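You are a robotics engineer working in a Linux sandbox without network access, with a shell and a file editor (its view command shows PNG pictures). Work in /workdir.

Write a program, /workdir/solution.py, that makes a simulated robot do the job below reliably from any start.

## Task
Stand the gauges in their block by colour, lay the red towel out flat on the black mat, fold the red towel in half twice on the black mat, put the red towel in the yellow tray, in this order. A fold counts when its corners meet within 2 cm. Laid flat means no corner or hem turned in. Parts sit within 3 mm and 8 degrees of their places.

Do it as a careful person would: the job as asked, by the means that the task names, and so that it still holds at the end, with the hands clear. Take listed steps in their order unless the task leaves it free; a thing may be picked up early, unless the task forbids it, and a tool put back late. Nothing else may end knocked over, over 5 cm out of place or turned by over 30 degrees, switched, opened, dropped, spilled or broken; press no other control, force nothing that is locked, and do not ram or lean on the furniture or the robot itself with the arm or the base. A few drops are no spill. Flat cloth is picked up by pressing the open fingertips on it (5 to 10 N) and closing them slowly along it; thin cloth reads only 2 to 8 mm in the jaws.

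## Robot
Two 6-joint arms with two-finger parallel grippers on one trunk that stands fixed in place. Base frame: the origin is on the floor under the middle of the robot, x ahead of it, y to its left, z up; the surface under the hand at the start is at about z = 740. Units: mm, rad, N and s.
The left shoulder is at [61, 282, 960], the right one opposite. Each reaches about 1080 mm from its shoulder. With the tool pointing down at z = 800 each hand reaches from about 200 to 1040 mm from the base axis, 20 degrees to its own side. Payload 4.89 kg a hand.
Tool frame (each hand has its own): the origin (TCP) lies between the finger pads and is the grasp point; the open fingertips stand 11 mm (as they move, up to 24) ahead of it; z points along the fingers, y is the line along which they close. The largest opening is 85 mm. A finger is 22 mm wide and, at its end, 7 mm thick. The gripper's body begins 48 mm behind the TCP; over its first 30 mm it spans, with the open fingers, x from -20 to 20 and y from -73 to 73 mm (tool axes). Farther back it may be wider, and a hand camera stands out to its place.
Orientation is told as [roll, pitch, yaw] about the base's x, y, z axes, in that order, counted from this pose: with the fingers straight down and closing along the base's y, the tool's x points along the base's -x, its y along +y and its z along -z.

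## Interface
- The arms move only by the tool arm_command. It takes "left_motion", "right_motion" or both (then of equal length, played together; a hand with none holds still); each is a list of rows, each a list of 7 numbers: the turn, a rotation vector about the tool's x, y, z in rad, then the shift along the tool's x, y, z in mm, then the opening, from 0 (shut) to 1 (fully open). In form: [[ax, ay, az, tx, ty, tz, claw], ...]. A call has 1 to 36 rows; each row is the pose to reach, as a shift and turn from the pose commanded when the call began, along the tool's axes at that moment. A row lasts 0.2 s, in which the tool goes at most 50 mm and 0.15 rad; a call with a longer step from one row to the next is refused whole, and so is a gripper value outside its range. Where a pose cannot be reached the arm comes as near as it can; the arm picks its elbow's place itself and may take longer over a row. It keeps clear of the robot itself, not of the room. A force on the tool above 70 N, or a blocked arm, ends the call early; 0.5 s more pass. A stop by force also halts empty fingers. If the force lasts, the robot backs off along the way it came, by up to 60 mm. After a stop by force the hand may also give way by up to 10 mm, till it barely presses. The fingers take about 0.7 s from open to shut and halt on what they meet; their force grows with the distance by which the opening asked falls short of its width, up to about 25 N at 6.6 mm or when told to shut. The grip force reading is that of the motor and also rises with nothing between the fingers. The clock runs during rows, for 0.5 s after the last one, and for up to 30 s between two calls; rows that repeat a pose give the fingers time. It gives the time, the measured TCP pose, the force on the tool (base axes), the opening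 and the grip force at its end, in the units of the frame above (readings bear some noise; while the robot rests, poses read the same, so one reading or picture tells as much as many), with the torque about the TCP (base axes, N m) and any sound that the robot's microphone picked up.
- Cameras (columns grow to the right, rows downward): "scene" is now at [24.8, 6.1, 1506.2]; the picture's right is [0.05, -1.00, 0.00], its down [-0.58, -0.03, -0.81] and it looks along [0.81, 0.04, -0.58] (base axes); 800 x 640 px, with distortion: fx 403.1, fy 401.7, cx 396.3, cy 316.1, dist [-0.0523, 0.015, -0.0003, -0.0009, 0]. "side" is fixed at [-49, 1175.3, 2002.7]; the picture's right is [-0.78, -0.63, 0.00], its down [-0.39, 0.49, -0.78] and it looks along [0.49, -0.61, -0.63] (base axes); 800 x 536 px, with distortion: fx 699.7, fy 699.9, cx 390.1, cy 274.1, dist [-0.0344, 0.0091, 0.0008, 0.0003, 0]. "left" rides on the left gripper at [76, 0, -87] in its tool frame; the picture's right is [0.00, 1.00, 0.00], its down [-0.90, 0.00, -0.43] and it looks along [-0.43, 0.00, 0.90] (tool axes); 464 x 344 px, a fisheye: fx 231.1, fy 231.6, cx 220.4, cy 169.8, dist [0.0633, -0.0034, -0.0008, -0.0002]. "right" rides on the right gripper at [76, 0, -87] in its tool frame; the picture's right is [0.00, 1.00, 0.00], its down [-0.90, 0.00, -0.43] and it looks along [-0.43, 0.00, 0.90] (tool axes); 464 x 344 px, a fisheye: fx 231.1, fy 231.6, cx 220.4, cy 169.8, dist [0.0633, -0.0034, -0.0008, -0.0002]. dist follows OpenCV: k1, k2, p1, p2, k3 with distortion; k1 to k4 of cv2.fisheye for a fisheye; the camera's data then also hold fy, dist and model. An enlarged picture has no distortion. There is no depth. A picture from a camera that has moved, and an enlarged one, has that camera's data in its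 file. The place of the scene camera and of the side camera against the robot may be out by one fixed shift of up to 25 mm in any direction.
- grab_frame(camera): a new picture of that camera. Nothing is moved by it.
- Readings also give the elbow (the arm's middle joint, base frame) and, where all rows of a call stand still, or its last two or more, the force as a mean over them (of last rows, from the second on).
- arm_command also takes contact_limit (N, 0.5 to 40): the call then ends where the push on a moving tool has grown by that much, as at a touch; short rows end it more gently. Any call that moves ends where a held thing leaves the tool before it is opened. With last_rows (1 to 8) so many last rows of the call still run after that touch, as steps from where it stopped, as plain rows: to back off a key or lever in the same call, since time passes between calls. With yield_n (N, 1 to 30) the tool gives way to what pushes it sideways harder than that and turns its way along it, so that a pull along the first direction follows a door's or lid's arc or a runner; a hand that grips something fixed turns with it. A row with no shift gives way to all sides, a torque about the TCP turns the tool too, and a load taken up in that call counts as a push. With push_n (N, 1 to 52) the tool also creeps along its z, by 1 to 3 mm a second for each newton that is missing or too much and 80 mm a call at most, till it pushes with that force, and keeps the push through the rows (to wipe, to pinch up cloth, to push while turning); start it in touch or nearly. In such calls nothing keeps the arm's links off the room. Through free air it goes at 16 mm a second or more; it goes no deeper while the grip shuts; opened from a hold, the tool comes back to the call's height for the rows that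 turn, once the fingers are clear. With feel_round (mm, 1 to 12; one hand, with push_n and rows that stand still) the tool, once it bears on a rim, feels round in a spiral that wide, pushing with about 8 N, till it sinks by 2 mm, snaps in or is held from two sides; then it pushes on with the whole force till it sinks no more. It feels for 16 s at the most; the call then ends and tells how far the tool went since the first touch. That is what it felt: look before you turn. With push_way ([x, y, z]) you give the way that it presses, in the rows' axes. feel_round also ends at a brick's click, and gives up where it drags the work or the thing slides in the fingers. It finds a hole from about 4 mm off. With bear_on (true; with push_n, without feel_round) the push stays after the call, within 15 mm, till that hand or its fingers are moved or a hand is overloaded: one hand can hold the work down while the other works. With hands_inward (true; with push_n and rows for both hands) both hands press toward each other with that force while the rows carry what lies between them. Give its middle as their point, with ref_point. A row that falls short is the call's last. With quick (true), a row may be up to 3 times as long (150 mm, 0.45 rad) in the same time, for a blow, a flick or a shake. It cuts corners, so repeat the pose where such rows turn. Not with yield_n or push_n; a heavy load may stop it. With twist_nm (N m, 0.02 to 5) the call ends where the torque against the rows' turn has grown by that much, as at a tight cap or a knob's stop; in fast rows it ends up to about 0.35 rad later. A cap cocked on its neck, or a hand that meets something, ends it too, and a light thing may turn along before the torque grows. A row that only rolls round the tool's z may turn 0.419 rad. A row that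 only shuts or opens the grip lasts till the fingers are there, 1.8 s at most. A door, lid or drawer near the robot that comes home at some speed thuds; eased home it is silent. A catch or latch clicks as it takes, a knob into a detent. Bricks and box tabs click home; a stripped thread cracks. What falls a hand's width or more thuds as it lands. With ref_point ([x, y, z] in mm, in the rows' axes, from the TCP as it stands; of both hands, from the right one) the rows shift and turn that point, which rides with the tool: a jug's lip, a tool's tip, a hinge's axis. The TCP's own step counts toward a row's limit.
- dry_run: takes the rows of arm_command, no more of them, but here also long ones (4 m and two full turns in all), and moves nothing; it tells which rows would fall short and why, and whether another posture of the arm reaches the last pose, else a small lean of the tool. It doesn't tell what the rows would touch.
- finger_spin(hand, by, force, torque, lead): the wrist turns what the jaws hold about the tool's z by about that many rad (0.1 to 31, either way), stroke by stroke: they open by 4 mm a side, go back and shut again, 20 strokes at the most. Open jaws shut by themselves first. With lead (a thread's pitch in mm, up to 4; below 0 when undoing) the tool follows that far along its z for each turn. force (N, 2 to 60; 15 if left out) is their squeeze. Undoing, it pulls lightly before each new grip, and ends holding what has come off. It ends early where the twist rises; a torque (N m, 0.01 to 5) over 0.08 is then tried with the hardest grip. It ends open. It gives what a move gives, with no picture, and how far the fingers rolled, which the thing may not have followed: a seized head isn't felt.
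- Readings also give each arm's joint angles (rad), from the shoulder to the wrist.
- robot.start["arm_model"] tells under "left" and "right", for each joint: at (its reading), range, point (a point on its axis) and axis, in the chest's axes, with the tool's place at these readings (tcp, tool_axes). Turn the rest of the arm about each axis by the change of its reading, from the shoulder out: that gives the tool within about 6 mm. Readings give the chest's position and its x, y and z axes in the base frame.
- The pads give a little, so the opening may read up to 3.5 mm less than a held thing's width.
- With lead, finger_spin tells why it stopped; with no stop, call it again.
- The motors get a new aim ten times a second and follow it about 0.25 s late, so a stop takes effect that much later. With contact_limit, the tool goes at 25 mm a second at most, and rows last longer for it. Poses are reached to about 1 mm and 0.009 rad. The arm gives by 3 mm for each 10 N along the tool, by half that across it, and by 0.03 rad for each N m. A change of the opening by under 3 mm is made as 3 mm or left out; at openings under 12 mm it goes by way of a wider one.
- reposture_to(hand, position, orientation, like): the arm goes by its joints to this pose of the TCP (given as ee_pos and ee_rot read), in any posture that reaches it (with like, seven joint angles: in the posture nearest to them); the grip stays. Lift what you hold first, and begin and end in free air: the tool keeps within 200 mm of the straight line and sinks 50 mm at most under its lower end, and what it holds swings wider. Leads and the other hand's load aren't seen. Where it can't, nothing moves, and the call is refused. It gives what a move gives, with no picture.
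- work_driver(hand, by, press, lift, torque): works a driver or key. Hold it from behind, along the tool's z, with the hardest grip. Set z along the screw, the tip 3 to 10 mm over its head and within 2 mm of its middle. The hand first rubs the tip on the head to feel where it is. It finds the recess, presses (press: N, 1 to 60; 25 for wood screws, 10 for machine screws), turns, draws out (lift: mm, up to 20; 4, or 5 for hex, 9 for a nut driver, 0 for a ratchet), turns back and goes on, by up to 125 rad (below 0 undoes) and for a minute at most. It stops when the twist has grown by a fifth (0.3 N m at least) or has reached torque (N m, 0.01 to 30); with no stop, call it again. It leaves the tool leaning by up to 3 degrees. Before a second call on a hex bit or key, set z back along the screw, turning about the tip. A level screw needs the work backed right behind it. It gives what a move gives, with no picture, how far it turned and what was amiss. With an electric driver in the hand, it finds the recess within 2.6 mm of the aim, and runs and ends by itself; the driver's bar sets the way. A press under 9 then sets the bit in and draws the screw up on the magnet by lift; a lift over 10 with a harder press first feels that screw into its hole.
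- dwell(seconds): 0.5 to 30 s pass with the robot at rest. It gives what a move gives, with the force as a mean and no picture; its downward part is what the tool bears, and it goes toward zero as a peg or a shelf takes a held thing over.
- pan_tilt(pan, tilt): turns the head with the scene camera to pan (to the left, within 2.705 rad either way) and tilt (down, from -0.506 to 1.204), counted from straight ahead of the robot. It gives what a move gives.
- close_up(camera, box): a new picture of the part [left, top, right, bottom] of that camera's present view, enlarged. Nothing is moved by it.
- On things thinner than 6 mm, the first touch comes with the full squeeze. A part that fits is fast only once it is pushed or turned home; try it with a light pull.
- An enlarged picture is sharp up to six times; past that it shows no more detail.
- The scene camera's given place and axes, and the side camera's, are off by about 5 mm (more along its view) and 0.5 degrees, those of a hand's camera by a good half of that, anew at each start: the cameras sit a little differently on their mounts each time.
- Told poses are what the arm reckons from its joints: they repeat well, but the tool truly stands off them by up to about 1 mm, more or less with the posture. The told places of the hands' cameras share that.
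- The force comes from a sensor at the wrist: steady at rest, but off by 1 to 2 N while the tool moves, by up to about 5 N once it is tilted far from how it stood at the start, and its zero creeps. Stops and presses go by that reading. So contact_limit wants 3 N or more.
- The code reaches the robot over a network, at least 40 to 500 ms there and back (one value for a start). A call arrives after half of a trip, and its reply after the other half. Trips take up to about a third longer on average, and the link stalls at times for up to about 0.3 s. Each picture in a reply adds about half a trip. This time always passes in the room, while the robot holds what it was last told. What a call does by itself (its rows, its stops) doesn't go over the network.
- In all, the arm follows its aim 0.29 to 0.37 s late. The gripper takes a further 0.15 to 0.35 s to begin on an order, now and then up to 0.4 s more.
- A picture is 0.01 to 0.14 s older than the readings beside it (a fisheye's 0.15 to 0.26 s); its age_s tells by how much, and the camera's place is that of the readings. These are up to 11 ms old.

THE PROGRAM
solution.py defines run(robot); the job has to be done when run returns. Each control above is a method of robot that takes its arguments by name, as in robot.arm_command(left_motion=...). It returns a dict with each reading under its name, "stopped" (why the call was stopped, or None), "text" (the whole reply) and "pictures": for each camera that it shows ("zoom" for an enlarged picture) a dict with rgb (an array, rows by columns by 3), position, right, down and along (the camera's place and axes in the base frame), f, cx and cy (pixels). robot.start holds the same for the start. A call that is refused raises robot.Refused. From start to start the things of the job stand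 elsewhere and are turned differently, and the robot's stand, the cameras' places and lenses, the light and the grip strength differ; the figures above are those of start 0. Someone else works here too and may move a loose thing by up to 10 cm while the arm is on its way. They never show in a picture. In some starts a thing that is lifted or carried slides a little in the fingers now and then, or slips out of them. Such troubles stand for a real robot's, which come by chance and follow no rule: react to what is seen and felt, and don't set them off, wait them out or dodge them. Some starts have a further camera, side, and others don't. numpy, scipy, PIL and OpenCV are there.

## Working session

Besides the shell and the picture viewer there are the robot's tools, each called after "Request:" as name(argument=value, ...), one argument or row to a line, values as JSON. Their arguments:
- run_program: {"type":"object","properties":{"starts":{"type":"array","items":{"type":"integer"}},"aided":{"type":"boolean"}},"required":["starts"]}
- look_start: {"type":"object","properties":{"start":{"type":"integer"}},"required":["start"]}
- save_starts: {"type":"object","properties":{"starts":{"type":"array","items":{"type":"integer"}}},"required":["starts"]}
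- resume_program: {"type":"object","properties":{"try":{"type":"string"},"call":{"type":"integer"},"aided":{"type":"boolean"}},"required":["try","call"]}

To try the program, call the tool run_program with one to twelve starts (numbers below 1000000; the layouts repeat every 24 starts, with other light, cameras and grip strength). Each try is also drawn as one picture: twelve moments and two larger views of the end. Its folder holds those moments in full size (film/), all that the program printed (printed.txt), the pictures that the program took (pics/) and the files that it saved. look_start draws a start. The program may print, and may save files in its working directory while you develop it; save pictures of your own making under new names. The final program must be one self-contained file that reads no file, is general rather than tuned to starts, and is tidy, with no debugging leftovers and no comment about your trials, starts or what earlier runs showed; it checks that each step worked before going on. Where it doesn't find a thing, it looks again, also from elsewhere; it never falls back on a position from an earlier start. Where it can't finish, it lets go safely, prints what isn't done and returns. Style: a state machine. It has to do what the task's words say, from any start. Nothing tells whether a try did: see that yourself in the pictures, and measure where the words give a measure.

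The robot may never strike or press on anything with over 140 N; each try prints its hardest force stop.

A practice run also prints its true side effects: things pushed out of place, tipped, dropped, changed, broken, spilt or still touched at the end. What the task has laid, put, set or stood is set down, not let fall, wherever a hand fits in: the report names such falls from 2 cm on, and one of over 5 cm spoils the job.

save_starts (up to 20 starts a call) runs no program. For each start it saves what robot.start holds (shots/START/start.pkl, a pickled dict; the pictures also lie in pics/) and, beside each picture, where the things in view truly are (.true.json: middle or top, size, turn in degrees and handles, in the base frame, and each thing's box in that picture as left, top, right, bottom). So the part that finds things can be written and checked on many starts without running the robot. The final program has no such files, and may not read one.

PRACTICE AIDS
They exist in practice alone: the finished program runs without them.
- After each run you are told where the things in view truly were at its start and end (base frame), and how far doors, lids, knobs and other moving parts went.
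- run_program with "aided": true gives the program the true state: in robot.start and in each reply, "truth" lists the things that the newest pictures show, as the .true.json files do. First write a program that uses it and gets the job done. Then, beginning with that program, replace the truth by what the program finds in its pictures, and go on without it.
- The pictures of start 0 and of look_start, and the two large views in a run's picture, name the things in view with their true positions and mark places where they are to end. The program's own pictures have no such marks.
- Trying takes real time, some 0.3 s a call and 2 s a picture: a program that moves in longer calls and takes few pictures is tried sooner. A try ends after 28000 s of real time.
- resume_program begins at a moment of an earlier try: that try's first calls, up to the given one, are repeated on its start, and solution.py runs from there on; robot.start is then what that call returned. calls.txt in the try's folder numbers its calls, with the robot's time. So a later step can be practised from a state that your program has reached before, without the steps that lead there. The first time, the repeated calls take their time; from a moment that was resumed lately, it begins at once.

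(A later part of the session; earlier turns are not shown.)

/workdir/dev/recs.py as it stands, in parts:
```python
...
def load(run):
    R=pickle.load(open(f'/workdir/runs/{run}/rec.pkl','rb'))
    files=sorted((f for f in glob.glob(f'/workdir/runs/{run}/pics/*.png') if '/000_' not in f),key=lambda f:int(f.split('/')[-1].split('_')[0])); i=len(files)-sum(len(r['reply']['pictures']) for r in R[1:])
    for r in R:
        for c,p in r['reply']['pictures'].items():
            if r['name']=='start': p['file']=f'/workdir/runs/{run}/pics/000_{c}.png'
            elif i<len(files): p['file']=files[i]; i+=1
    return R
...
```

```bash
cd /workdir && cat src/50_towel_work.py src/40_towel_vision.py
```

```text
# ---------------------------------------------------------------- handling cloth

CORNER_GRIPS = ((24, 38.0), (30, 48.0), (36, 58.0))
PRESS = 7.0


def bearing_of(hand, spot):
    return heading(spot[:2] - (60, 420 * SIDE[hand]))


def fingertips_at(hand, spot, yaw, opening=0.0, level=False):
    """The most upright pose that reaches a spot with the fingertips; level keeps both tips equally high."""
    outwards = way(bearing_of(hand, spot))
    towards = way(yaw) * np.sign(way(yaw) @ outwards) if level else outwards
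    for lean in np.arange(0, 0.85 if level else 1.3, 0.04):
        axes = turn(np.cross(towards, UP), lean) @ tool(yaw)
        place = spot - axes[:, 2] * tip_ahead(opening) + UP * 11 * abs(axes[2, 0])
        if spare_reach(hand, place, axes) > 10:
            return place, axes
    raise Retry("a part of the towel is out of reach")


def level_tool(roll):
    """Tool axes with the fingers pointing ahead; at no roll they close from above and below."""
    return turn(AHEAD, roll) @ np.array([LEFT, UP, AHEAD]).T


class ClothHands:
    """Both hands as tools for cloth: they look, pinch, carry, rub and let go."""

    def __init__(self, rig):
        self.rig = rig
        self.yaw = dict.fromkeys(HANDS, 0.0)
        self.twist = dict.fromkeys(HANDS, 0.0)
        self.obstacles = {}
        self.edge = None

    def has_room(self, place, axes, opening):
        points = hand_points(opening) @ axes.T + place
        on_table = points[points[:, 2] < points[:, 2].min() + 3, 0].min() > self.edge - 4
        return on_table and all(thing.distance(points).min() > 4 for thing in self.obstacles.values())

    def park(self, *hands):
        paths = {}
        for hand in hands:
            here, place = self.rig.aim[hand][0], vec(490, SIDE[hand] * 590, 1020)
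            if norm(here - place) > 10:
                paths[hand] = [(vec(here[:2], max(here[2], 900)), None, None), (place, tool(), None)]
        if paths:
            self.rig.move(paths)

    def overhead(self, hand, centre, half):
        """A picture of a patch of the table, from as straight above as the hand's reach allows."""
        for slant, aside in ((s, a) for s in np.arange(0.25, 1.0, 0.1) for a in (0, 50, 100, 150)):
            place, axes = viewpoint(centre + LEFT * SIDE[hand] * aside, 2.05 * half, 0.0, slant)
            if spare_reach(hand, place, axes) > 8:
                break
        self.rig.travel(hand, place, axes, FULL_OPEN, settle=2)
        return self.rig.zoom(hand, box_around(centre, vec(half, half + 20, 0)))

    def watch(self, hand, centre, half):
        """The towel's outline; if the picture cuts it off, another is taken from farther away."""
        for half in (half, half + 50):
            centre = vec(centre[:2], MAT_TOP)
            view = self.overhead(hand, centre, half)
            outline = Outline(view, "towel", centre[:2] - half - 50, centre[:2] + half + 50)
            log('outline', hand, round(outline.area / TOWEL_SIDE ** 2, 3), outline.whole, tnote())
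            if outline.whole or any(self.holds(other) for other in HANDS):
                break
            centre = (outline.points.min(0) + outline.points.max(0)) / 2
        return outline

    def holds(self, hand):
        return self.rig.opening[hand] == 0 and self.rig.width(hand) > 0.5

    def tips(self, hand):
        place, axes = self.rig.measured(hand)
        return place + axes[:, 2] * tip_ahead(0) - UP * 11 * abs(axes[2, 0])

    def hover(self, poses, height=5.0):
        """Bring each hand from above to just over its (place, axes, opening)."""
        if not all(self.has_room(*pose) for pose in poses.values()):
            raise Retry("there is no room for a hand at the towel")
        aim = self.rig.aim
        self.rig.move({hand: [(vec(aim[hand][0][:2], max(aim[hand][0][2], 870)), None, None),
                              (vec(place[:2], 870), axes, opening), HOLD, (place + UP * height, axes, None)]
                       for hand, (place, axes, opening) in poses.items()}, settle=2)
        for hand, (place, _, _) in poses.items():
            if norm((self.rig.measured(hand)[0] - place)[:2]) > 6:
                raise Retry("a hand did not get to the towel")

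    def press(self, paths, force=PRESS, step=4.0, stay=False):
        """Follow paths while bearing on the cloth; with stay the push lasts after the move."""
        rig = self.rig
        poses = rig.rows(paths, step)
        reply = rig.play(poses, push_n=force, bear_on=stay)
        for hand, track in poses.items():
            rig.aim[hand] = (rig.measured(hand)[0], track[-1][1])
        return reply

    def gather(self, hands):
        """Press the open fingertips on the cloth, close them and lift a little; tells whether all hold."""
        rig = self.rig
        shares = vec(np.ones(7), np.linspace(1, 0, 9)[1:], np.zeros(3))
        openings = {hand: rig.opening[hand] for hand in hands}
        for _ in range(3):
            reply = self.press({hand: [(None, None, opening * share) for share in shares]
                                for hand, opening in openings.items()})
            if not reply["stopped"]:
                break
            openings = {hand: rig.width(hand) for hand in hands}
            rig.opening.update(openings)
        rig.move({hand: [(rig.aim[hand][0] + UP * 15, None, 0.0)] for hand in hands}, step=10, settle=1)
        log('pinched', [(h, self.tips(h).round(), rig.width(h)) for h in hands], tnote())
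        return all(self.holds(hand) for hand in hands)

    def pinch(self, grips, height=5.0):
        """Pinch with each hand at its (spot, yaw, opening)."""
        self.hover({hand: (*fingertips_at(hand, spot, yaw, opening, True), opening)
                    for hand, (spot, yaw, opening) in grips.items()}, height)
        self.yaw.update({hand: yaw for hand, (_, yaw, _) in grips.items()})
        return self.gather(list(grips))

    def corner_grip(self, hand, corner, size, body=1):
        """A grip that closes along one hem of a corner; body is +1 if the towel is to lie beyond the hands."""
        inset, opening = CORNER_GRIPS[size % len(CORNER_GRIPS)]
        for twist in np.array([-1, 1, 3]) * SIDE[hand] * body * np.pi / 4:
            yaw, bend = heading(corner.inward) + twist, wrap(twist, np.pi)
            spot = (corner.place + way(heading(corner.inward) - bend) * inset
                    + way(heading(corner.inward) + bend) * 16)
            try:
                place, axes = fingertips_at(hand, spot, yaw, opening, True)
            except Retry:
                continue
            if norm(split(axes)[1]) < 0.6 and self.has_room(place, axes, opening):
                self.twist[hand] = twist
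                return spot, yaw, opening
        return None

    def carry(self, poses):
        """Play rows with cloth in the fingers, and go on after a stop that left the grip as it was."""
        rig = self.rig
        for _ in range(4):
            stopped = rig.play(poses)["stopped"]
            if not all(self.holds(hand) for hand in poses):
                raise Retry("the towel has slipped from the fingers")
            if not stopped:
                return
            log('carry stopped', stopped)
            if max(norm(rig.force(hand)) for hand in poses) > 20:
                break
            done = np.argmin(sum(norm(np.array([pose[0] for pose in track]) - rig.aim[hand][0])
                                 for hand, track in poses.items()))
            poses = rig.rows({hand: track[done:] for hand, track in poses.items()}, 48.0)
        raise Retry("something is in the way of the hands")

    def move_tips(self, routes, step=30.0, settle=0):
        """Carry the cloth through spots, each hand at the yaw that is set for it."""
        self.carry(self.rig.rows({hand: [(*fingertips_at(hand, spot, self.yaw[hand]), None) for spot in spots]
                                  for hand, spots in routes.items()}, step, settle))

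    def release(self, *hands, opening=FULL_OPEN):
        """Open the fingers, give the cloth time to settle, and lift the hands straight up."""
        rig = self.rig
        rig.move({hand: [(None, None, opening)] for hand in hands}, settle=6)
        rig.move({hand: [(rig.aim[hand][0] + UP * 70, None, None)] for hand in hands}, step=20)

    def rub(self, strokes, brush=False):
        """Draw the closed fingertips from one spot to another, bearing on the cloth.

        With brush they pass just over the cloth instead, and press on it only at the end.
        """
        rig, poses = self.rig, {}
        for hand, (start, end) in strokes.items():
            far = max((start, end), key=lambda spot: norm(spot[:2] - (60, 420 * SIDE[hand])))
            place, axes = fingertips_at(hand, far, bearing_of(hand, far), 0.0, True)
            poses[hand] = (place + start - far, axes, 0.0)
        self.hover(poses, 3.5)
        ends = {hand: [(rig.aim[hand][0] + end - start, None, None)] for hand, (start, end) in strokes.items()}
        if brush:
            rig.move(ends, step=6, settle=1)
        self.press({hand: [HOLD] * 6 + ends[hand] * (not brush) + [HOLD] * 2 for hand in strokes}, 5.0, 6.0)
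        rig.move({hand: [(rig.aim[hand][0] + UP * 15, None, None), (rig.aim[hand][0] + UP * 80, None, 30.0)]
                  for hand in strokes}, step=30)

    def scoop(self, hand, edge, out):
        """Pinch a folded edge: one fingertip stays on the cloth while the other shoves the edge towards it."""
        rig, opening = self.rig, 46.0
        self.yaw[hand] = heading(out) + np.pi / 2
        axes = turn(np.cross(UP, out), 0.13) @ tool(self.yaw[hand])
        outer = axes[:, 1] * np.sign(axes[:, 1] @ out) * opening / 2
        place = vec((edge + out * 5)[:2], MAT_TOP) - axes[:, 2] * tip_ahead(opening) - outer
        if spare_reach(hand, place, axes) < 8:
            return self.pinch({hand: (edge - out * 14, heading(out), 56.0)})
        self.hover({hand: (place, axes, opening)}, 3.0)
        self.press({hand: [HOLD] * 8}, stay=True)
        start = rig.aim[hand][0]
        self.press({hand: [(start - out * opening / 2 * (1 - share), None, opening * share)
                           for share in vec(np.linspace(1, 0, 15)[1:], 0, 0, 0)]})
        rig.go(hand, rig.aim[hand][0] + UP * 12, opening=0.0, step=10, settle=2)
        log('scooped', rig.width(hand), tnote())
        return self.holds(hand)


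# ---------------------------------------------------------------- seeing the towel, the mat and the tray

MAT_TOP = TABLE + 2.0
MAT_HALF = 220.0
TRAY_HALF = 120.0
TRAY_RIM = TABLE + 30.0
TOWEL_SIDE = 328.0
AHEAD = way(0.0)
LEFT = way(np.pi / 2)


class Outline:
    """The largest patch of a colour on a level: a closed line of points 1 mm apart, anticlockwise."""

    def __init__(self, view, colour, low, high, z=MAT_TOP + 1):
        self.grid = level_grid(low, high, 1.0, z)
        patch = (view.read(view.likeness(colour), self.grid) > 0.5).astype(np.uint8)
        patch = cv2.morphologyEx(patch, cv2.MORPH_CLOSE, np.ones((3, 3), np.uint8))
        patch = cv2.morphologyEx(patch, cv2.MORPH_OPEN, np.ones((3, 3), np.uint8))
        lines = cv2.findContours(patch, cv2.RETR_EXTERNAL, cv2.CHAIN_APPROX_NONE)[0]
        line = max(lines, key=cv2.contourArea, default=None)
        if line is None or cv2.contourArea(line) < 3000:
            raise Retry(f"no {colour} patch is in sight")
        self.mask = cv2.drawContours(np.zeros_like(patch), [line], -1, 1, -1)
        self.area = float(self.mask.sum())
        self.middle = self.grid[self.mask > 0].mean(0)
        self.shade = view.read(np.log(view.rgb.sum(2) + 20.0).astype(np.float32), self.grid)
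        points = ndimage.gaussian_filter1d(line[:, 0, ::-1] + np.array(low, float), 1.0, axis=0, mode="wrap")
        if cv2.contourArea(points.astype(np.float32), True) < 0:
            points = points[::-1]
        run = vec(0, np.cumsum(norm(np.diff(points, axis=0))))
        marks = np.arange(0, run[-1], 1.0)
        self.points = np.c_[np.interp(marks, run, points[:, 0]), np.interp(marks, run, points[:, 1]),
                            np.full(len(marks), z)]
        index = np.arange(len(marks))
        self.normals = unit(np.cross(self.at(index + 7) - self.at(index - 7), UP))
        beyond = self.points + self.normals * 3
        hidden = (view.read(view.fingers, beyond, 1.0) > 0.5) | np.any(
            (beyond[:, :2] < low) | (beyond[:, :2] > high), axis=1)
        self.whole = hidden.sum() < 5

    def at(self, index):
        return self.points[np.asarray(index, int) % len(self.points)]

    def nearest(self, point):
        return self.points[norm(self.points - point).argmin()]

    def line(self, first, last):
        """A straight line through a stretch: a point, its direction from first to last, and the worst miss."""
        points = self.at(np.linspace(first, last, 24))
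        centre = points.mean(0)
        along = np.linalg.svd(points - centre)[2][0]
        along = along * np.sign(along @ (points[-1] - points[0]))
        return centre, along, norm(np.cross(points - centre, along)).max()

    def corners(self):
        """The places where the line turns outwards."""
        index = np.arange(len(self.points))
        before, after = self.points - self.at(index - 22), self.at(index + 22) - self.points
        bend = np.arctan2(np.cross(before, after)[:, 2], np.sum(before * after, 1))
        peaks = (bend > min(0.6, 0.9 * bend.max())) & (bend == ndimage.maximum_filter1d(bend, 31, mode="wrap"))
        return [Corner(self, i) for i in index[peaks]]

    def roughness(self, point, radius=75.0):
        """How much folds and ridges mottle the cloth round a point."""
        slope = ndimage.gaussian_gradient_magnitude(self.shade, 1.0)
        inner = (cv2.erode(self.mask, np.ones((9, 9), np.uint8)) > 0) & (norm(self.grid - point) < radius)
        return float(np.sqrt(np.mean(slope[inner] ** 2))) if inner.any() else 1.0


class Corner:
    """A corner of an outline; its flaw tells how far it is from a clean, square one."""

    def __init__(self, outline, index):
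        fits = [outline.line(index + sense * 7, index + sense * 42) for sense in (1, -1)]
        (p, a, _), (q, b, _) = fits
        self.index, self.sides = index, np.array([a, b])
        self.inward = unit(a + b)
        meet = p + a * np.cross(q - p, b)[2] / max(np.cross(a, b)[2], 0.2)
        blunt = norm(meet - outline.at(index))
        self.place = meet if blunt < 6 else outline.at(index)
        self.flaw = abs(np.arcsin(np.clip(a @ b, -1, 1))) / 0.25 + max(f[2] for f in fits) / 3 + blunt / 7


class Quad:
    """Straight lines through the far, left, near and right side of an outline.

    Corner k is where side k meets the next one.
    """

    def __init__(self, outline):
        self.outline = outline
        self.yaw = np.angle(np.sum((outline.normals[:, 0] + 1j * outline.normals[:, 1]) ** 4)) / 4
        offsets = outline.points - outline.middle
        lines = []
        for k in range(4):
            out, along = way(self.yaw + k * np.pi / 2), way(self.yaw + (k + 1) * np.pi / 2)
            depth = offsets @ out
            on = (outline.normals @ out > 0.9) & (depth > depth.max() - 35)
            slopes, fit = np.c_[np.ones(on.sum()), offsets[on] @ along], np.zeros(2)
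            weights = np.ones(on.sum())
            for _ in range(6):
                fit = solve_robustly(slopes, depth[on] - depth.max(), weights, 50.0, [0.1, 3e3])[0]
                weights = 0.02 + ramp(depth[on] - depth.max() - slopes @ fit, -4, -1)
            lines.append(vec((out - along * fit[1])[:2], depth.max() + fit[0]))
        pairs = [np.array([lines[k], lines[(k + 1) % 4]]) for k in range(4)]
        self.corners = np.array([outline.middle + vec(np.linalg.solve(p[:, :2], p[:, 2]), 0) for p in pairs])
        self.centre = self.corners.mean(0)
        self.lengths = norm(self.corners - np.roll(self.corners, 1, axis=0))
        self.gaps = self.corners - [outline.nearest(corner) for corner in self.corners]
        polygon = self.corners[:, :2].astype(np.float32)
        self.bulge = max(abs(cv2.pointPolygonTest(polygon, tuple(p[:2]), True)) for p in outline.points[::4])

    def side(self, k):
        """The middle of a side, on the outline itself, and the side's outward direction."""
        first, last = self.corners[k - 1], self.corners[k]
        along, middle = unit(last - first), (first + last) / 2
        out = np.cross(along, UP)
        offsets = self.outline.points - middle
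        near = (abs(offsets @ along) < 30) & (abs(offsets @ out) < 40)
        return middle + out * (np.median(offsets[near] @ out) if near.any() else 0.0), out

    def missing(self):
        """For each corner, the way from the cloth to where that corner of the open towel belongs."""
        ways = self.gaps.copy()
        rough = [self.outline.roughness(corner) for corner in self.corners]
        for k in range(4):
            end, other = (k, k - 1) if rough[k] > rough[k - 1] else (k - 1, k)
            ways[end] += unit(self.corners[end] - self.corners[other]) * max(0.0, TOWEL_SIDE - self.lengths[k])
        return ways


def find_mat(view, low, high):
    """The middle of the black mat, or None."""
    step = 4.0
    span = int(MAT_HALF / step) + 6
    grid = level_grid(np.array(low) - span * step, np.array(high) + span * step, step, MAT_TOP)
    dark = (view.read(view.likeness("mat"), grid, 0.5) - 0.5).astype(np.float32)
    edge = abs(level_grid([-span * step] * 2, [(span + 0.5) * step] * 2, step, 0)).max(-1) - MAT_HALF
    shape = np.where(edge > 0, -1.0, np.where(edge > -24, 1.0, 0.1)).astype(np.float32)
    scores = cv2.matchTemplate(dark, shape, cv2.TM_CCORR) / (0.5 * abs(shape).sum())
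    i, j = np.unravel_index(scores.argmax(), scores.shape)
    return grid[i + span, j + span] if scores[i, j] > 0.3 else None


def find_table_edge(view, mat):
    """The x of the table's front edge: the sharpest change of brightness in front of the mat."""
    front = mat[0] - MAT_HALF
    grid = level_grid((front - 80, mat[1] - 100), (front - 9, mat[1] + 100), 0.5, TABLE)
    profile = np.median(view.read(view.rgb.astype(np.float32), grid, np.nan), axis=1)
    change = np.nan_to_num(norm(ndimage.gaussian_filter1d(profile, 1.5, axis=0, order=1, mode="nearest")))
    if change.max() < 1.0:
        raise Retry("the table's edge is not in clear view")
    return grid[change.argmax(), 0, 0]


def hanging_area(view, top):
    """The share of the towel that shows when it hangs across the view from about this point."""
    grid = level_grid((-350, -210), (30, 210), 2.0, 0.0)[..., ::-1] + top
    return (view.read(view.likeness("towel"), grid) > 0.5).sum() * 4 / TOWEL_SIDE ** 2


class Tray:
    """The yellow tray: its middle, and the direction into it over the rim that faces the robot."""

    def __init__(self, view, low, high):
        outline = Outline(view, "yellow", low, high, (TABLE + TRAY_RIM) / 2)
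        centre, size, angle = cv2.minAreaRect(outline.points[:, :2].astype(np.float32))
        log('tray', np.array(centre), np.array(size), float(np.degrees(wrap(np.radians(angle), np.pi / 2))), outline.whole, (truth(None, 'towel tray') or {}).get('top'))
        if not 2 * TRAY_HALF - 25 < min(size) <= max(size) < 2 * TRAY_HALF + 85:
            raise Retry("the tray is not in clear view")
        self.centre, self.inward = vec(centre, MAT_TOP), way(wrap(np.radians(angle), np.pi / 2))

    def spread(self, points):
        """How far points lie from the middle, counted towards the nearest rim."""
        return abs((points - self.centre) @ turn(UP, heading(self.inward)))[..., :2].max(-1)

    def distance(self, points):
        """Distance of points from the rim."""
        return np.hypot(np.maximum(abs(self.spread(points) - TRAY_HALF) - 4, 0),
                        np.maximum(points[..., 2] - TRAY_RIM, 0))
```

```bash
cd /workdir && cat src/60_job.py src/y1.py src/zlib.py src/z3.py src/dev_hook.py; cat dev/brief.py dev/seq.py
```

```text
# ---------------------------------------------------------------- the job

class Job:
    """A state machine: each state is a method that does one step, checks it and returns the next state."""

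    STEPS = ("the gauges are not all standing in their block", "the towel has not been laid out flat",
             "the towel is not folded twice", "the towel is not in the tray")

    def __init__(self, robot):
        self.rig = Rig(robot)
        self.gauges, self.towel = GaugeWork(self.rig), TowelWork(self.rig)
        self.outline, self.done, self.body, self.hem_tries = None, 0, 1, 0
        # For each state: how often it may be entered, and where to go on if it meets something unexpected.
        self.states = {
            self.find_places: (3, self.find_places),
            self.survey_gauges: (25, self.survey_gauges),
            self.move_gauge: (50, self.survey_gauges),
            self.check_gauges: (5, self.survey_gauges),
            self.find_towel: (25, self.find_towel),
            self.judge_towel: (80, self.find_towel),
            self.open_towel: (9, self.find_towel),
            self.lay_towel: (12, self.find_towel),
            self.smooth_towel: (45, self.find_towel),
            self.turn_out_corners: (40, self.find_towel),
            self.fold_once: (7, self.find_towel),
            self.bring_to_edge: (7, self.find_towel),
            self.fold_again: (6, self.find_towel),
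            self.find_packet: (5, self.find_packet),
            self.stow_towel: (5, self.find_packet)}

    def run(self, state=None):
        state, visits = state or self.find_places, dict.fromkeys(self.states, 0)
        while state is not None:
            limit, fallback = self.states[state]
            visits[state] += 1
            if visits[state] > limit:
                raise Failed(f"the step {state.__name__} keeps going wrong")
            log('STATE', state.__name__)
            try:
                state = state()
            except (Retry, self.rig.robot.Refused) as trouble:
                log('RETRY', trouble)
                self.let_go()
                state = fallback

    def let_go(self):
        """Lower whatever the hands may hold until it rests, open them and lift them clear."""
        rig = self.rig
        rig.aim = {hand: rig.measured(hand) for hand in HANDS}
        shut = [hand for hand in HANDS if rig.opening[hand] == 0]
        high = [hand for hand in shut if rig.aim[hand][0][2] > 820]
        if high:
            shift = AHEAD * max(0.0, 730 - min(rig.aim[hand][0][0] for hand in high))
            rig.move({hand: [(rig.aim[hand][0] + shift, None, None),
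                             (vec((rig.aim[hand][0] + shift)[:2], min(rig.aim[hand][0][2], 880)), None, None)]
                      for hand in high}, step=30)
        if shut:
            rig.move({hand: [(vec(rig.aim[hand][0][:2], TABLE + 42 - 30 * (rig.width(hand) > 13)), None, None)]
                      for hand in shut}, step=5, contact_limit=4)
            rig.move({hand: [(None, None, min(FULL_OPEN, rig.width(hand) + 36))] for hand in shut}, settle=6)
        low = [hand for hand in HANDS if rig.aim[hand][0][2] < 850]
        if low:
            backs = {hand: rig.aim[hand][0] - rig.aim[hand][1][:, 2] * 45 for hand in low}
            rig.move({hand: [(back, None, None), (vec(back[:2], 890), None, None)] for hand, back in backs.items()},
                     step=20)

    # -- the gauges

    def find_places(self):
        rig, towel = self.rig, self.towel
        towel.park(*HANDS)
        rig.call("pan_tilt", pan=0.0, tilt=0.72)
        scene = rig.look("scene")
        rig.balance("scene", scene, (620, -500), (1050, 550))
        rig.balance("right", rig.views["right"], (600, -700), (1050, 700))
        self.gauges.find_block(scene)
        towel.find_mat()
        towel.obstacles["block"] = self.gauges.block
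        return self.survey_gauges

    def survey_gauges(self):
        self.gauges.survey()
        return self.move_gauge

    def move_gauge(self):
        gauge = self.gauges.choose()
        if gauge is None:
            return self.check_gauges
        self.gauges.handle(gauge)
        return self.move_gauge

    def check_gauges(self):
        if not self.gauges.check_block():
            return self.survey_gauges
        self.towel.obstacles.update(self.gauges.gauges)
        if self.gauges.stand:
            self.towel.obstacles["stand"] = self.gauges.stand
        self.done = 1
        return self.find_towel

    # -- the towel

    def find_towel(self):
        self.done = 1
        self.outline = self.towel.find_towel()
        return self.judge_towel

    def judge_towel(self):
        quad = Quad(self.outline)
        flat = self.towel.is_flat(quad)
        if self.towel.blunt_corners(quad):
            return self.turn_out_corners
        if flat and self.towel.is_placed(quad):
            self.done, self.hem_tries = 2, 0
            return self.fold_once
        return self.smooth_towel if self.towel.can_smooth(quad) else self.open_towel

    def open_towel(self):
        hem = self.hem_tries < 3 and self.towel.best_hem(self.outline)
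        if hem:
            self.towel.take_hem(*hem)
        else:
            self.towel.open_up(self.outline)
        self.body, self.hem_tries = (hem[1], self.hem_tries + 1) if hem else (1, 0)
        return self.lay_towel

    def lay_towel(self):
        self.outline = self.towel.lay_out(self.body)
        return self.judge_towel

    def smooth_towel(self):
        self.outline = self.towel.smooth(Quad(self.outline))
        return self.judge_towel

    def turn_out_corners(self):
        self.outline = self.towel.turn_out(Quad(self.outline))
        return self.judge_towel

    def fold_once(self):
        if self.towel.fold_once(Quad(self.outline)):
            return self.bring_to_edge
        self.towel.release(*HANDS)
        return self.find_towel

    def bring_to_edge(self):
        self.outline = self.towel.bring_to_edge()
        return self.fold_again if self.towel.is_at_edge(Quad(self.outline)) else self.judge_towel

    def fold_again(self):
        self.outline, self.towel.crease = self.towel.fold_again(Quad(self.outline)), -LEFT
        if not self.towel.is_folded_twice(Quad(self.outline)):
            return self.judge_towel
        self.done = 3
        return self.find_packet

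    def find_packet(self):
        self.towel.park(*HANDS)
        self.towel.find_tray()
        self.outline = self.towel.find_towel()
        return self.stow_towel if self.towel.is_folded_twice(Quad(self.outline)) else self.judge_towel

    def stow_towel(self):
        self.outline = self.towel.stow(Quad(self.outline))
        if not self.towel.is_stowed(self.outline):
            return self.stow_towel
        self.done = 4
        return None
class _Late(Exception): pass
def run(robot):
    job=Job(robot); job.find_places()
    for s in job.states: job.states[s]=(99,job.states[s][1])
    job.towel.obstacles['gauges']=g=Plate('g',(42,65),70,[0]); g.top[:2]=job.gauges.block.top[:2]; g.yaw=job.gauges.block.yaw
    job.towel.park(*HANDS); job.towel.find_tray()
    op=job.open_towel
    def open_towel():
        if _time.time()-_T0>LIMIT: raise _Late()
        return op()
    job.open_towel=open_towel; job.states[open_towel]=job.states[op]
    try:
        while True: job.run(job.find_towel); log('CYCLE DONE')
    except Failed as e: log('FAILED',e); print(e)
    except _Late: pass
LIMIT=1700

# ---- experiments by resume
def begin(robot,seat=None):
    st=dict(robot.start); st['pictures']={c:robot.grab_frame(camera=c)['pictures'][c] for c in ('left','right','scene')}
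    st.update({k:v for k,v in robot.dwell(seconds=0.5).items() if k!='pictures'})
    robot.start=st; rig=Rig(robot); w=TowelWork(rig); w.mat=np.array(truth(rig,'black mat')['top'],float); w.edge=600.
    rig.opening={h:0.0 if rig.width(h)<12 else min(85,rig.width(h)) for h in HANDS}
    rig.balance('scene',rig.views['scene'],(620,-500),(1050,550))
    for h in HANDS: rig.balance(h,rig.views[h],(600,-700),(1050,700))
    if seat is not None: rig.seat['left']=np.array(seat)/[1,1,1,57,57,57]
    return rig,w
def own(): return np.array(truth(None,'red towel')['own_corners'],float)
def tipshot(rig,h,half=34):
    p,a=rig.measured(h); return rig.zoom(h,box_around(p+a[:,2]*22,np.array([half,half,20])))
def snap(w,centre,half=(130,180,60)): w.rig.zoom('scene',box_around(centre,np.array(half)))
def true_tray(w,c,deg):
    t=Tray.__new__(Tray); t.centre=vec(c,MAT_TOP); t.inward=way(np.radians(deg+90)); w.tray=t; return t
def diag_stow(w,shots=True):
    rig=w.rig; tray,u=w.tray.centre,w.tray.inward; v=np.cross(UP,u); df=unit(u-v); trail=105.
    d0=way(w.yaw['right']-np.pi/4)
    def draw(course,step):
        w.carry(rig.rows({'right':[(*fingertips_at('right',s,heading(a)+np.pi/4),None) for s,a in course]},step,2))
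        log('drawn',course[-1][0],terr(2),norm(split(rig.measured('right')[1])[1]),rig.width('right'),tnote())
        if shots: snap(w,course[-1][0]-course[-1][1]*100,(130,130,30))
    goal=tray-u*18+df*trail
    first=w.tips('right')-d0*trail; last=goal-df*(trail+290)
    bow,t=norm((last-first)[:2])*0.35,np.linspace(0,1,121)[:,None]
    curve=((1-t)**3*first+3*(1-t)**2*t*(first+d0*bow)+3*(1-t)*t**2*(last-df*bow)+t**3*last)*[1,1,0]
    aheads=unit(np.gradient(curve,axis=0))[10::10]; spots=curve[10::10]+aheads*trail
    spots[:,2]=MAT_TOP+20+34*ramp(norm(spots-spots[-1]),70,0)
    draw(list(zip(spots,aheads)),15)
    draw([(goal-df*b+UP*up,df) for b,up in ((220,56),(140,44))],15)
    draw([(goal-df*b+UP*up,df) for b,up in ((50,28),(0,20))],15)
    w.release('right',opening=30.); log('released',terr(2),tnote())
    w.watch('right',tray,165)
def run(robot):
    rig,w=begin(robot,SEAT); true_tray(w,(999,-385),-90)
    quad=Quad(w.watch_mat(vec(670,30),160)); w.is_at_edge(quad)
    w.fold_again(quad); spot=w.tips('right'); log(spot)
    side=box_around(vec(spot[:2],760),np.array([35,35,22]))
    p,a=viewpoint(vec(spot[:2],755),260,-np.pi/2+0.5,1.0)
    rig.move({'left':[(vec(560,spot[1]+40,900),None,None),(p+UP*60,a,85.),(p,a,85.)]},settle=2)
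    rig.zoom('left',side); tipshot(rig,'right')
    low=fingertips_at('right',vec(spot[:2],MAT_TOP+9),0.)[0]
    rig.go('right',low,step=4,settle=2); log('low',rig.force('right'),terr(2),tnote())
    rig.squeeze('right',16.,6); rig.zoom('left',side); tipshot(rig,'right')
    rig.go('right',low+UP*60,step=10,settle=4); rig.zoom('left',side); tipshot(rig,'right',50); log('clear',terr(2),tnote())
    rig.move({'right':[(None,None,36.),(low-UP*1,None,None)]},step=10,settle=2); rig.zoom('left',side)
    rig.move({'right':[(None,None,36*s) for s in vec(np.linspace(1,0,7)[1:],0,0,0)]})
    rig.go('right',low+UP*12,step=6,settle=2); rig.zoom('left',side); tipshot(rig,'right'); log('regrip',rig.width('right'),terr(2),tnote())
    w.park('left'); w.yaw['right']=0.
    diag_stow(w)
SEAT=[-0.89,-2.47,-1.5 , 0.15, 0.11, 0.29]


# ---- development only
import time as _time, pickle as _pickle, traceback as _tb, os as _os
_REC = []
_T0 = _time.time()
def log(*a):
    with open('log.txt', 'a') as f:
        f.write(f"[{_REC[-1]['n'] if _REC else 0} t={_REC[-1]['reply'].get('clock') if _REC else 0} w={_time.time()-_T0:.0f}] " + ' '.join(np.array2string(x, precision=2, suppress_small=True, separator=',').replace('\n', '') if isinstance(x, np.ndarray) else (f'{x:.2f}' if isinstance(x, float) else str(x)) for x in a) + '\n')
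def truth(rig, name=None):
    for r in reversed(_REC):
        t = r['reply'].get('truth') or []
        t = t.get('things', []) if isinstance(t, dict) else t
        for x in t:
            if x['name'] == name: return x
class _Spy:
    def __init__(s, robot):
        s._r = robot; s.start = robot.start; s.Refused = robot.Refused; s._keep('start', {}, robot.start)
    def _keep(s, name, args, reply):
        r = {k: v for k, v in reply.items() if k != 'pictures'}
        r['pictures'] = {c: {k: (cv2.imencode('.png', v)[1] if k == 'rgb' and _KEEP else None if k == 'rgb' else v) for k, v in p.items()} for c, p in reply.get('pictures', {}).items()}
        _REC.append(dict(n=len(_REC), name=name, args=args, reply=r, wall=_time.time() - _T0))
    def __getattr__(s, name):
        def f(**a):
            r = getattr(s._r, name)(**a); s._keep(name, a, r); return r
        return f
_KEEP = False
_run = run
def run(robot):
    try:
        _run(_Spy(robot))
    except Exception:
        log(_tb.format_exc()); print(_tb.format_exc()[-600:])
    finally:
        _pickle.dump(_REC, open('rec.pkl', 'wb'))
def describe(rig, g, colour=None):
    t = truth(rig, (colour or (g.colour if g else '')) + ' pin gauge')
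    out = [] if g is None else [g.centre, 'tilt', float(np.degrees(g.tilt)), 'head', float(np.degrees(heading(g.axis))), 'score', float(g.score)]
    if t: out += ['| true', (g.centre - g.axis * 10 - t['centre']) if g else np.array(t['centre']), t['tilt']]
    return out or [None]
def tnote():
    t = truth(None, 'red towel')
    return f"| {np.array(t['own_corners']).astype(int).tolist()} {t['lies_open']}".replace(', ', ',') if t else ''
def terr(n):
    t = truth(None, 'red towel')
    if not t: return ''
    c = np.array(t['own_corners'], float); d = norm(c[:, None] - c[None])
    return f"ERR{n}={d.max() if n == 2 else min(max(d[0,1],d[2,3]),max(d[0,3],d[1,2])):.0f}"
"""brief.py run : one line per start with the key events"""
import sys,glob,re
for d in sorted(glob.glob(f'/workdir/runs/{sys.argv[1]}_start*')):
    out=[]; state=''; prev=''
    for l in open(d+'/log.txt'):
        m=re.match(r'\[(\d+) t=\S+ w=(\d+)\] (.*)',l)
        if not m: out.append(l.strip()[:100]); continue
        n,w,t=m.groups()
        if t.startswith('STATE'): state=t[6:]
        elif t.startswith('tail'): out.append('T'+t.split()[1][:3])
        elif t.startswith('hem options'): out.append('SW')
        elif t.startswith('next corner') and prev.startswith('outline') and out[-1]=='SW': out[-1]+='%.1f/%.0f'%tuple(map(float,t.split()[-2:]))
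        elif t.startswith('hems [('): out.append('HEM'+re.findall(r'(-?1)\)',t)[0] if 0 else 'HEM')
        elif t.startswith('stretched'): out.append('a'+t.split()[3][2:])
        elif t.startswith('turn out'): out.append(('BR' if 'True' in t else 'ROLL')+re.sub(r'[ .]','',t[t.rindex('['):]))
        elif t.startswith('halves'): out.append('H'+t.split()[1][5:]+re.sub(r'\.\d*| ','',t[t.index('['):t.index(']')+1]))
        elif t.startswith('clamped'): out.append('c'+t[t.index(']')+2:].split()[0][:3])
        elif t.startswith('outline') and state in('lay_towel','smooth_towel') and 'True' in t: out.append(f"{n}:{state[0].upper()}={t.split()[2]}")
        elif t.startswith('RETRY'): out.append(f"{n}:!"+t[6:].replace('the fingers did not catch','miss').replace('the towel','')[:30].strip())
        elif t.startswith('pinched') and state=='fold_again': out.append('w'+'/'.join(re.findall(r'\), ([\d.]+)\)',t)))
        elif t.startswith('scooped'): out.append('sc'+t.split()[1][:4])
        elif re.match('once|laid|twice|stowed|at rim|in tray',t):
            e=re.search(r'ERR\d=(\d+)',t); out.append(f"{n}:{t.split(' ERR')[0].upper()[:6]}={e[1] if e else '?'}")
        elif re.match('FAILED|CYCLE|carry',t): out.append(t[:40])
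        prev=t
    print(d.split('start')[1],f'[{w}s]',' '.join(out))
"""seq.py run start... : per look at a nearly flat towel: action before, true error of each own corner against the best square, z"""
import sys,re,numpy as np
from scipy import optimize
def fit(C):
    best=None
    for sg in (1,-1):
        P=np.array([[1,1],[-1,1],[-1,-1],[1,-1]])[::sg]*162.8
        z=P@[1,1j]; c=C[:,:2]@[1,1j]
        for skip in range(4):
            m=np.arange(4)!=skip; a=np.sum((c[m]-c[m].mean())*np.conj(z[m]-z[m].mean())); a/=abs(a)
            e=abs(c-(c[m].mean()+a*(z-z[m].mean())))
            if best is None or e.sum()<best.sum(): best=e
    return best
for s in sys.argv[2:]:
    out=[]; act=''
    for l in open(f'/workdir/runs/{sys.argv[1]}_start{s}/log.txt'):
        m=re.match(r'\[(\d+) t=\S+ w=(\d+)\] (.*)',l)
        if not m: continue
        n,w,t=m.groups()
        if t.startswith('STATE') and 'judge' not in t: act=t[6:9]
        if t.startswith('turn out'): act=('BR' if 'True' in t else 'RO')+''.join(h[0] for h in re.findall('left|right',t))
        if t.startswith('outline left') and float(t.split()[2])>0.92 and 'True' in t and '|' in t:
            C=np.array(eval(t.split('| ')[1].rsplit(' ',1)[0]),float); e=fit(C); mid=C.mean(0)
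            out.append(f"{n}{act}:"+','.join(f"{k}{'F' if C[k,0]>mid[0] else 'N'}{'L' if C[k,1]>mid[1] else 'R'}{e[k]:.0f}^{C[k,2]-743:.0f}" for k in range(4) if e[k]>9 or C[k,2]>748))
    print(s,' '.join(out))
```

```bash
cd /workdir; python3 - <<'E'
import json,glob
import numpy as np
for s in range(24):
    th={}
    for f in glob.glob(f'shots/{s}/**/*.true.json',recursive=True):
        t=json.load(open(f)); t=t.get('things',t) if isinstance(t,dict) else t
        for x in t: th[x['name']]=x
    m=th['black mat']; tr=th['towel tray']
    print(s,np.round(m.get('top',m.get('centre')))[:2],np.round(tr.get('top',tr.get('centre')))[:2],round(tr['top'][1]-m['top'][1]),{k:v for k,v in tr.items() if k in('turn','yaw')})
E
```

```text
0 [850.  30.] [ 999. -385.] -415 {'yaw': -90.0}
1 [850. -20.] [1087. -376.] -356 {'yaw': -88.0}
2 [850.  30.] [1053. -366.] -396 {'yaw': -70.0}
3 [850. 130.] [1079. -261.] -391 {'yaw': -59.0}
4 [850. -20.] [1073. -411.] -391 {'yaw': -82.0}
5 [850. -20.] [1055. -417.] -397 {'yaw': -98.0}
6 [850.  30.] [1080. -365.] -395 {'yaw': -84.0}
7 [850.  30.] [1066. -339.] -369 {'yaw': -85.0}
8 [850.  30.] [1060. -366.] -396 {'yaw': -105.0}
9 [850.  30.] [1017. -335.] -365 {'yaw': -93.0}
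10 [850.  30.] [1054. -338.] -368 {'yaw': -86.0}
11 [850. 130.] [1011. -275.] -405 {'yaw': -87.0}
12 [850. -20.] [1034. -405.] -385 {'yaw': -86.0}
13 [850. -20.] [1049. -409.] -389 {'yaw': -83.0}
14 [850. -70.] [1039. -463.] -393 {'yaw': -86.0}
15 [850.  30.] [1032. -359.] -389 {'yaw': -93.0}
16 [850.  30.] [1047. -350.] -380 {'yaw': -61.0}
17 [850.  30.] [1082. -358.] -388 {'yaw': -73.0}
18 [850.  80.] [1047. -329.] -409 {'yaw': -85.0}
19 [850.  80.] [1018. -332.] -412 {'yaw': -87.0}
20 [850.  30.] [1047. -327.] -357 {'yaw': -82.0}
21 [850. -20.] [1015. -412.] -392 {'yaw': -101.0}
22 [850.  30.] [1048. -356.] -386 {'yaw': -69.0}
23 [850.  30.] [1059. -356.] -386 {'yaw': -102.0}
```

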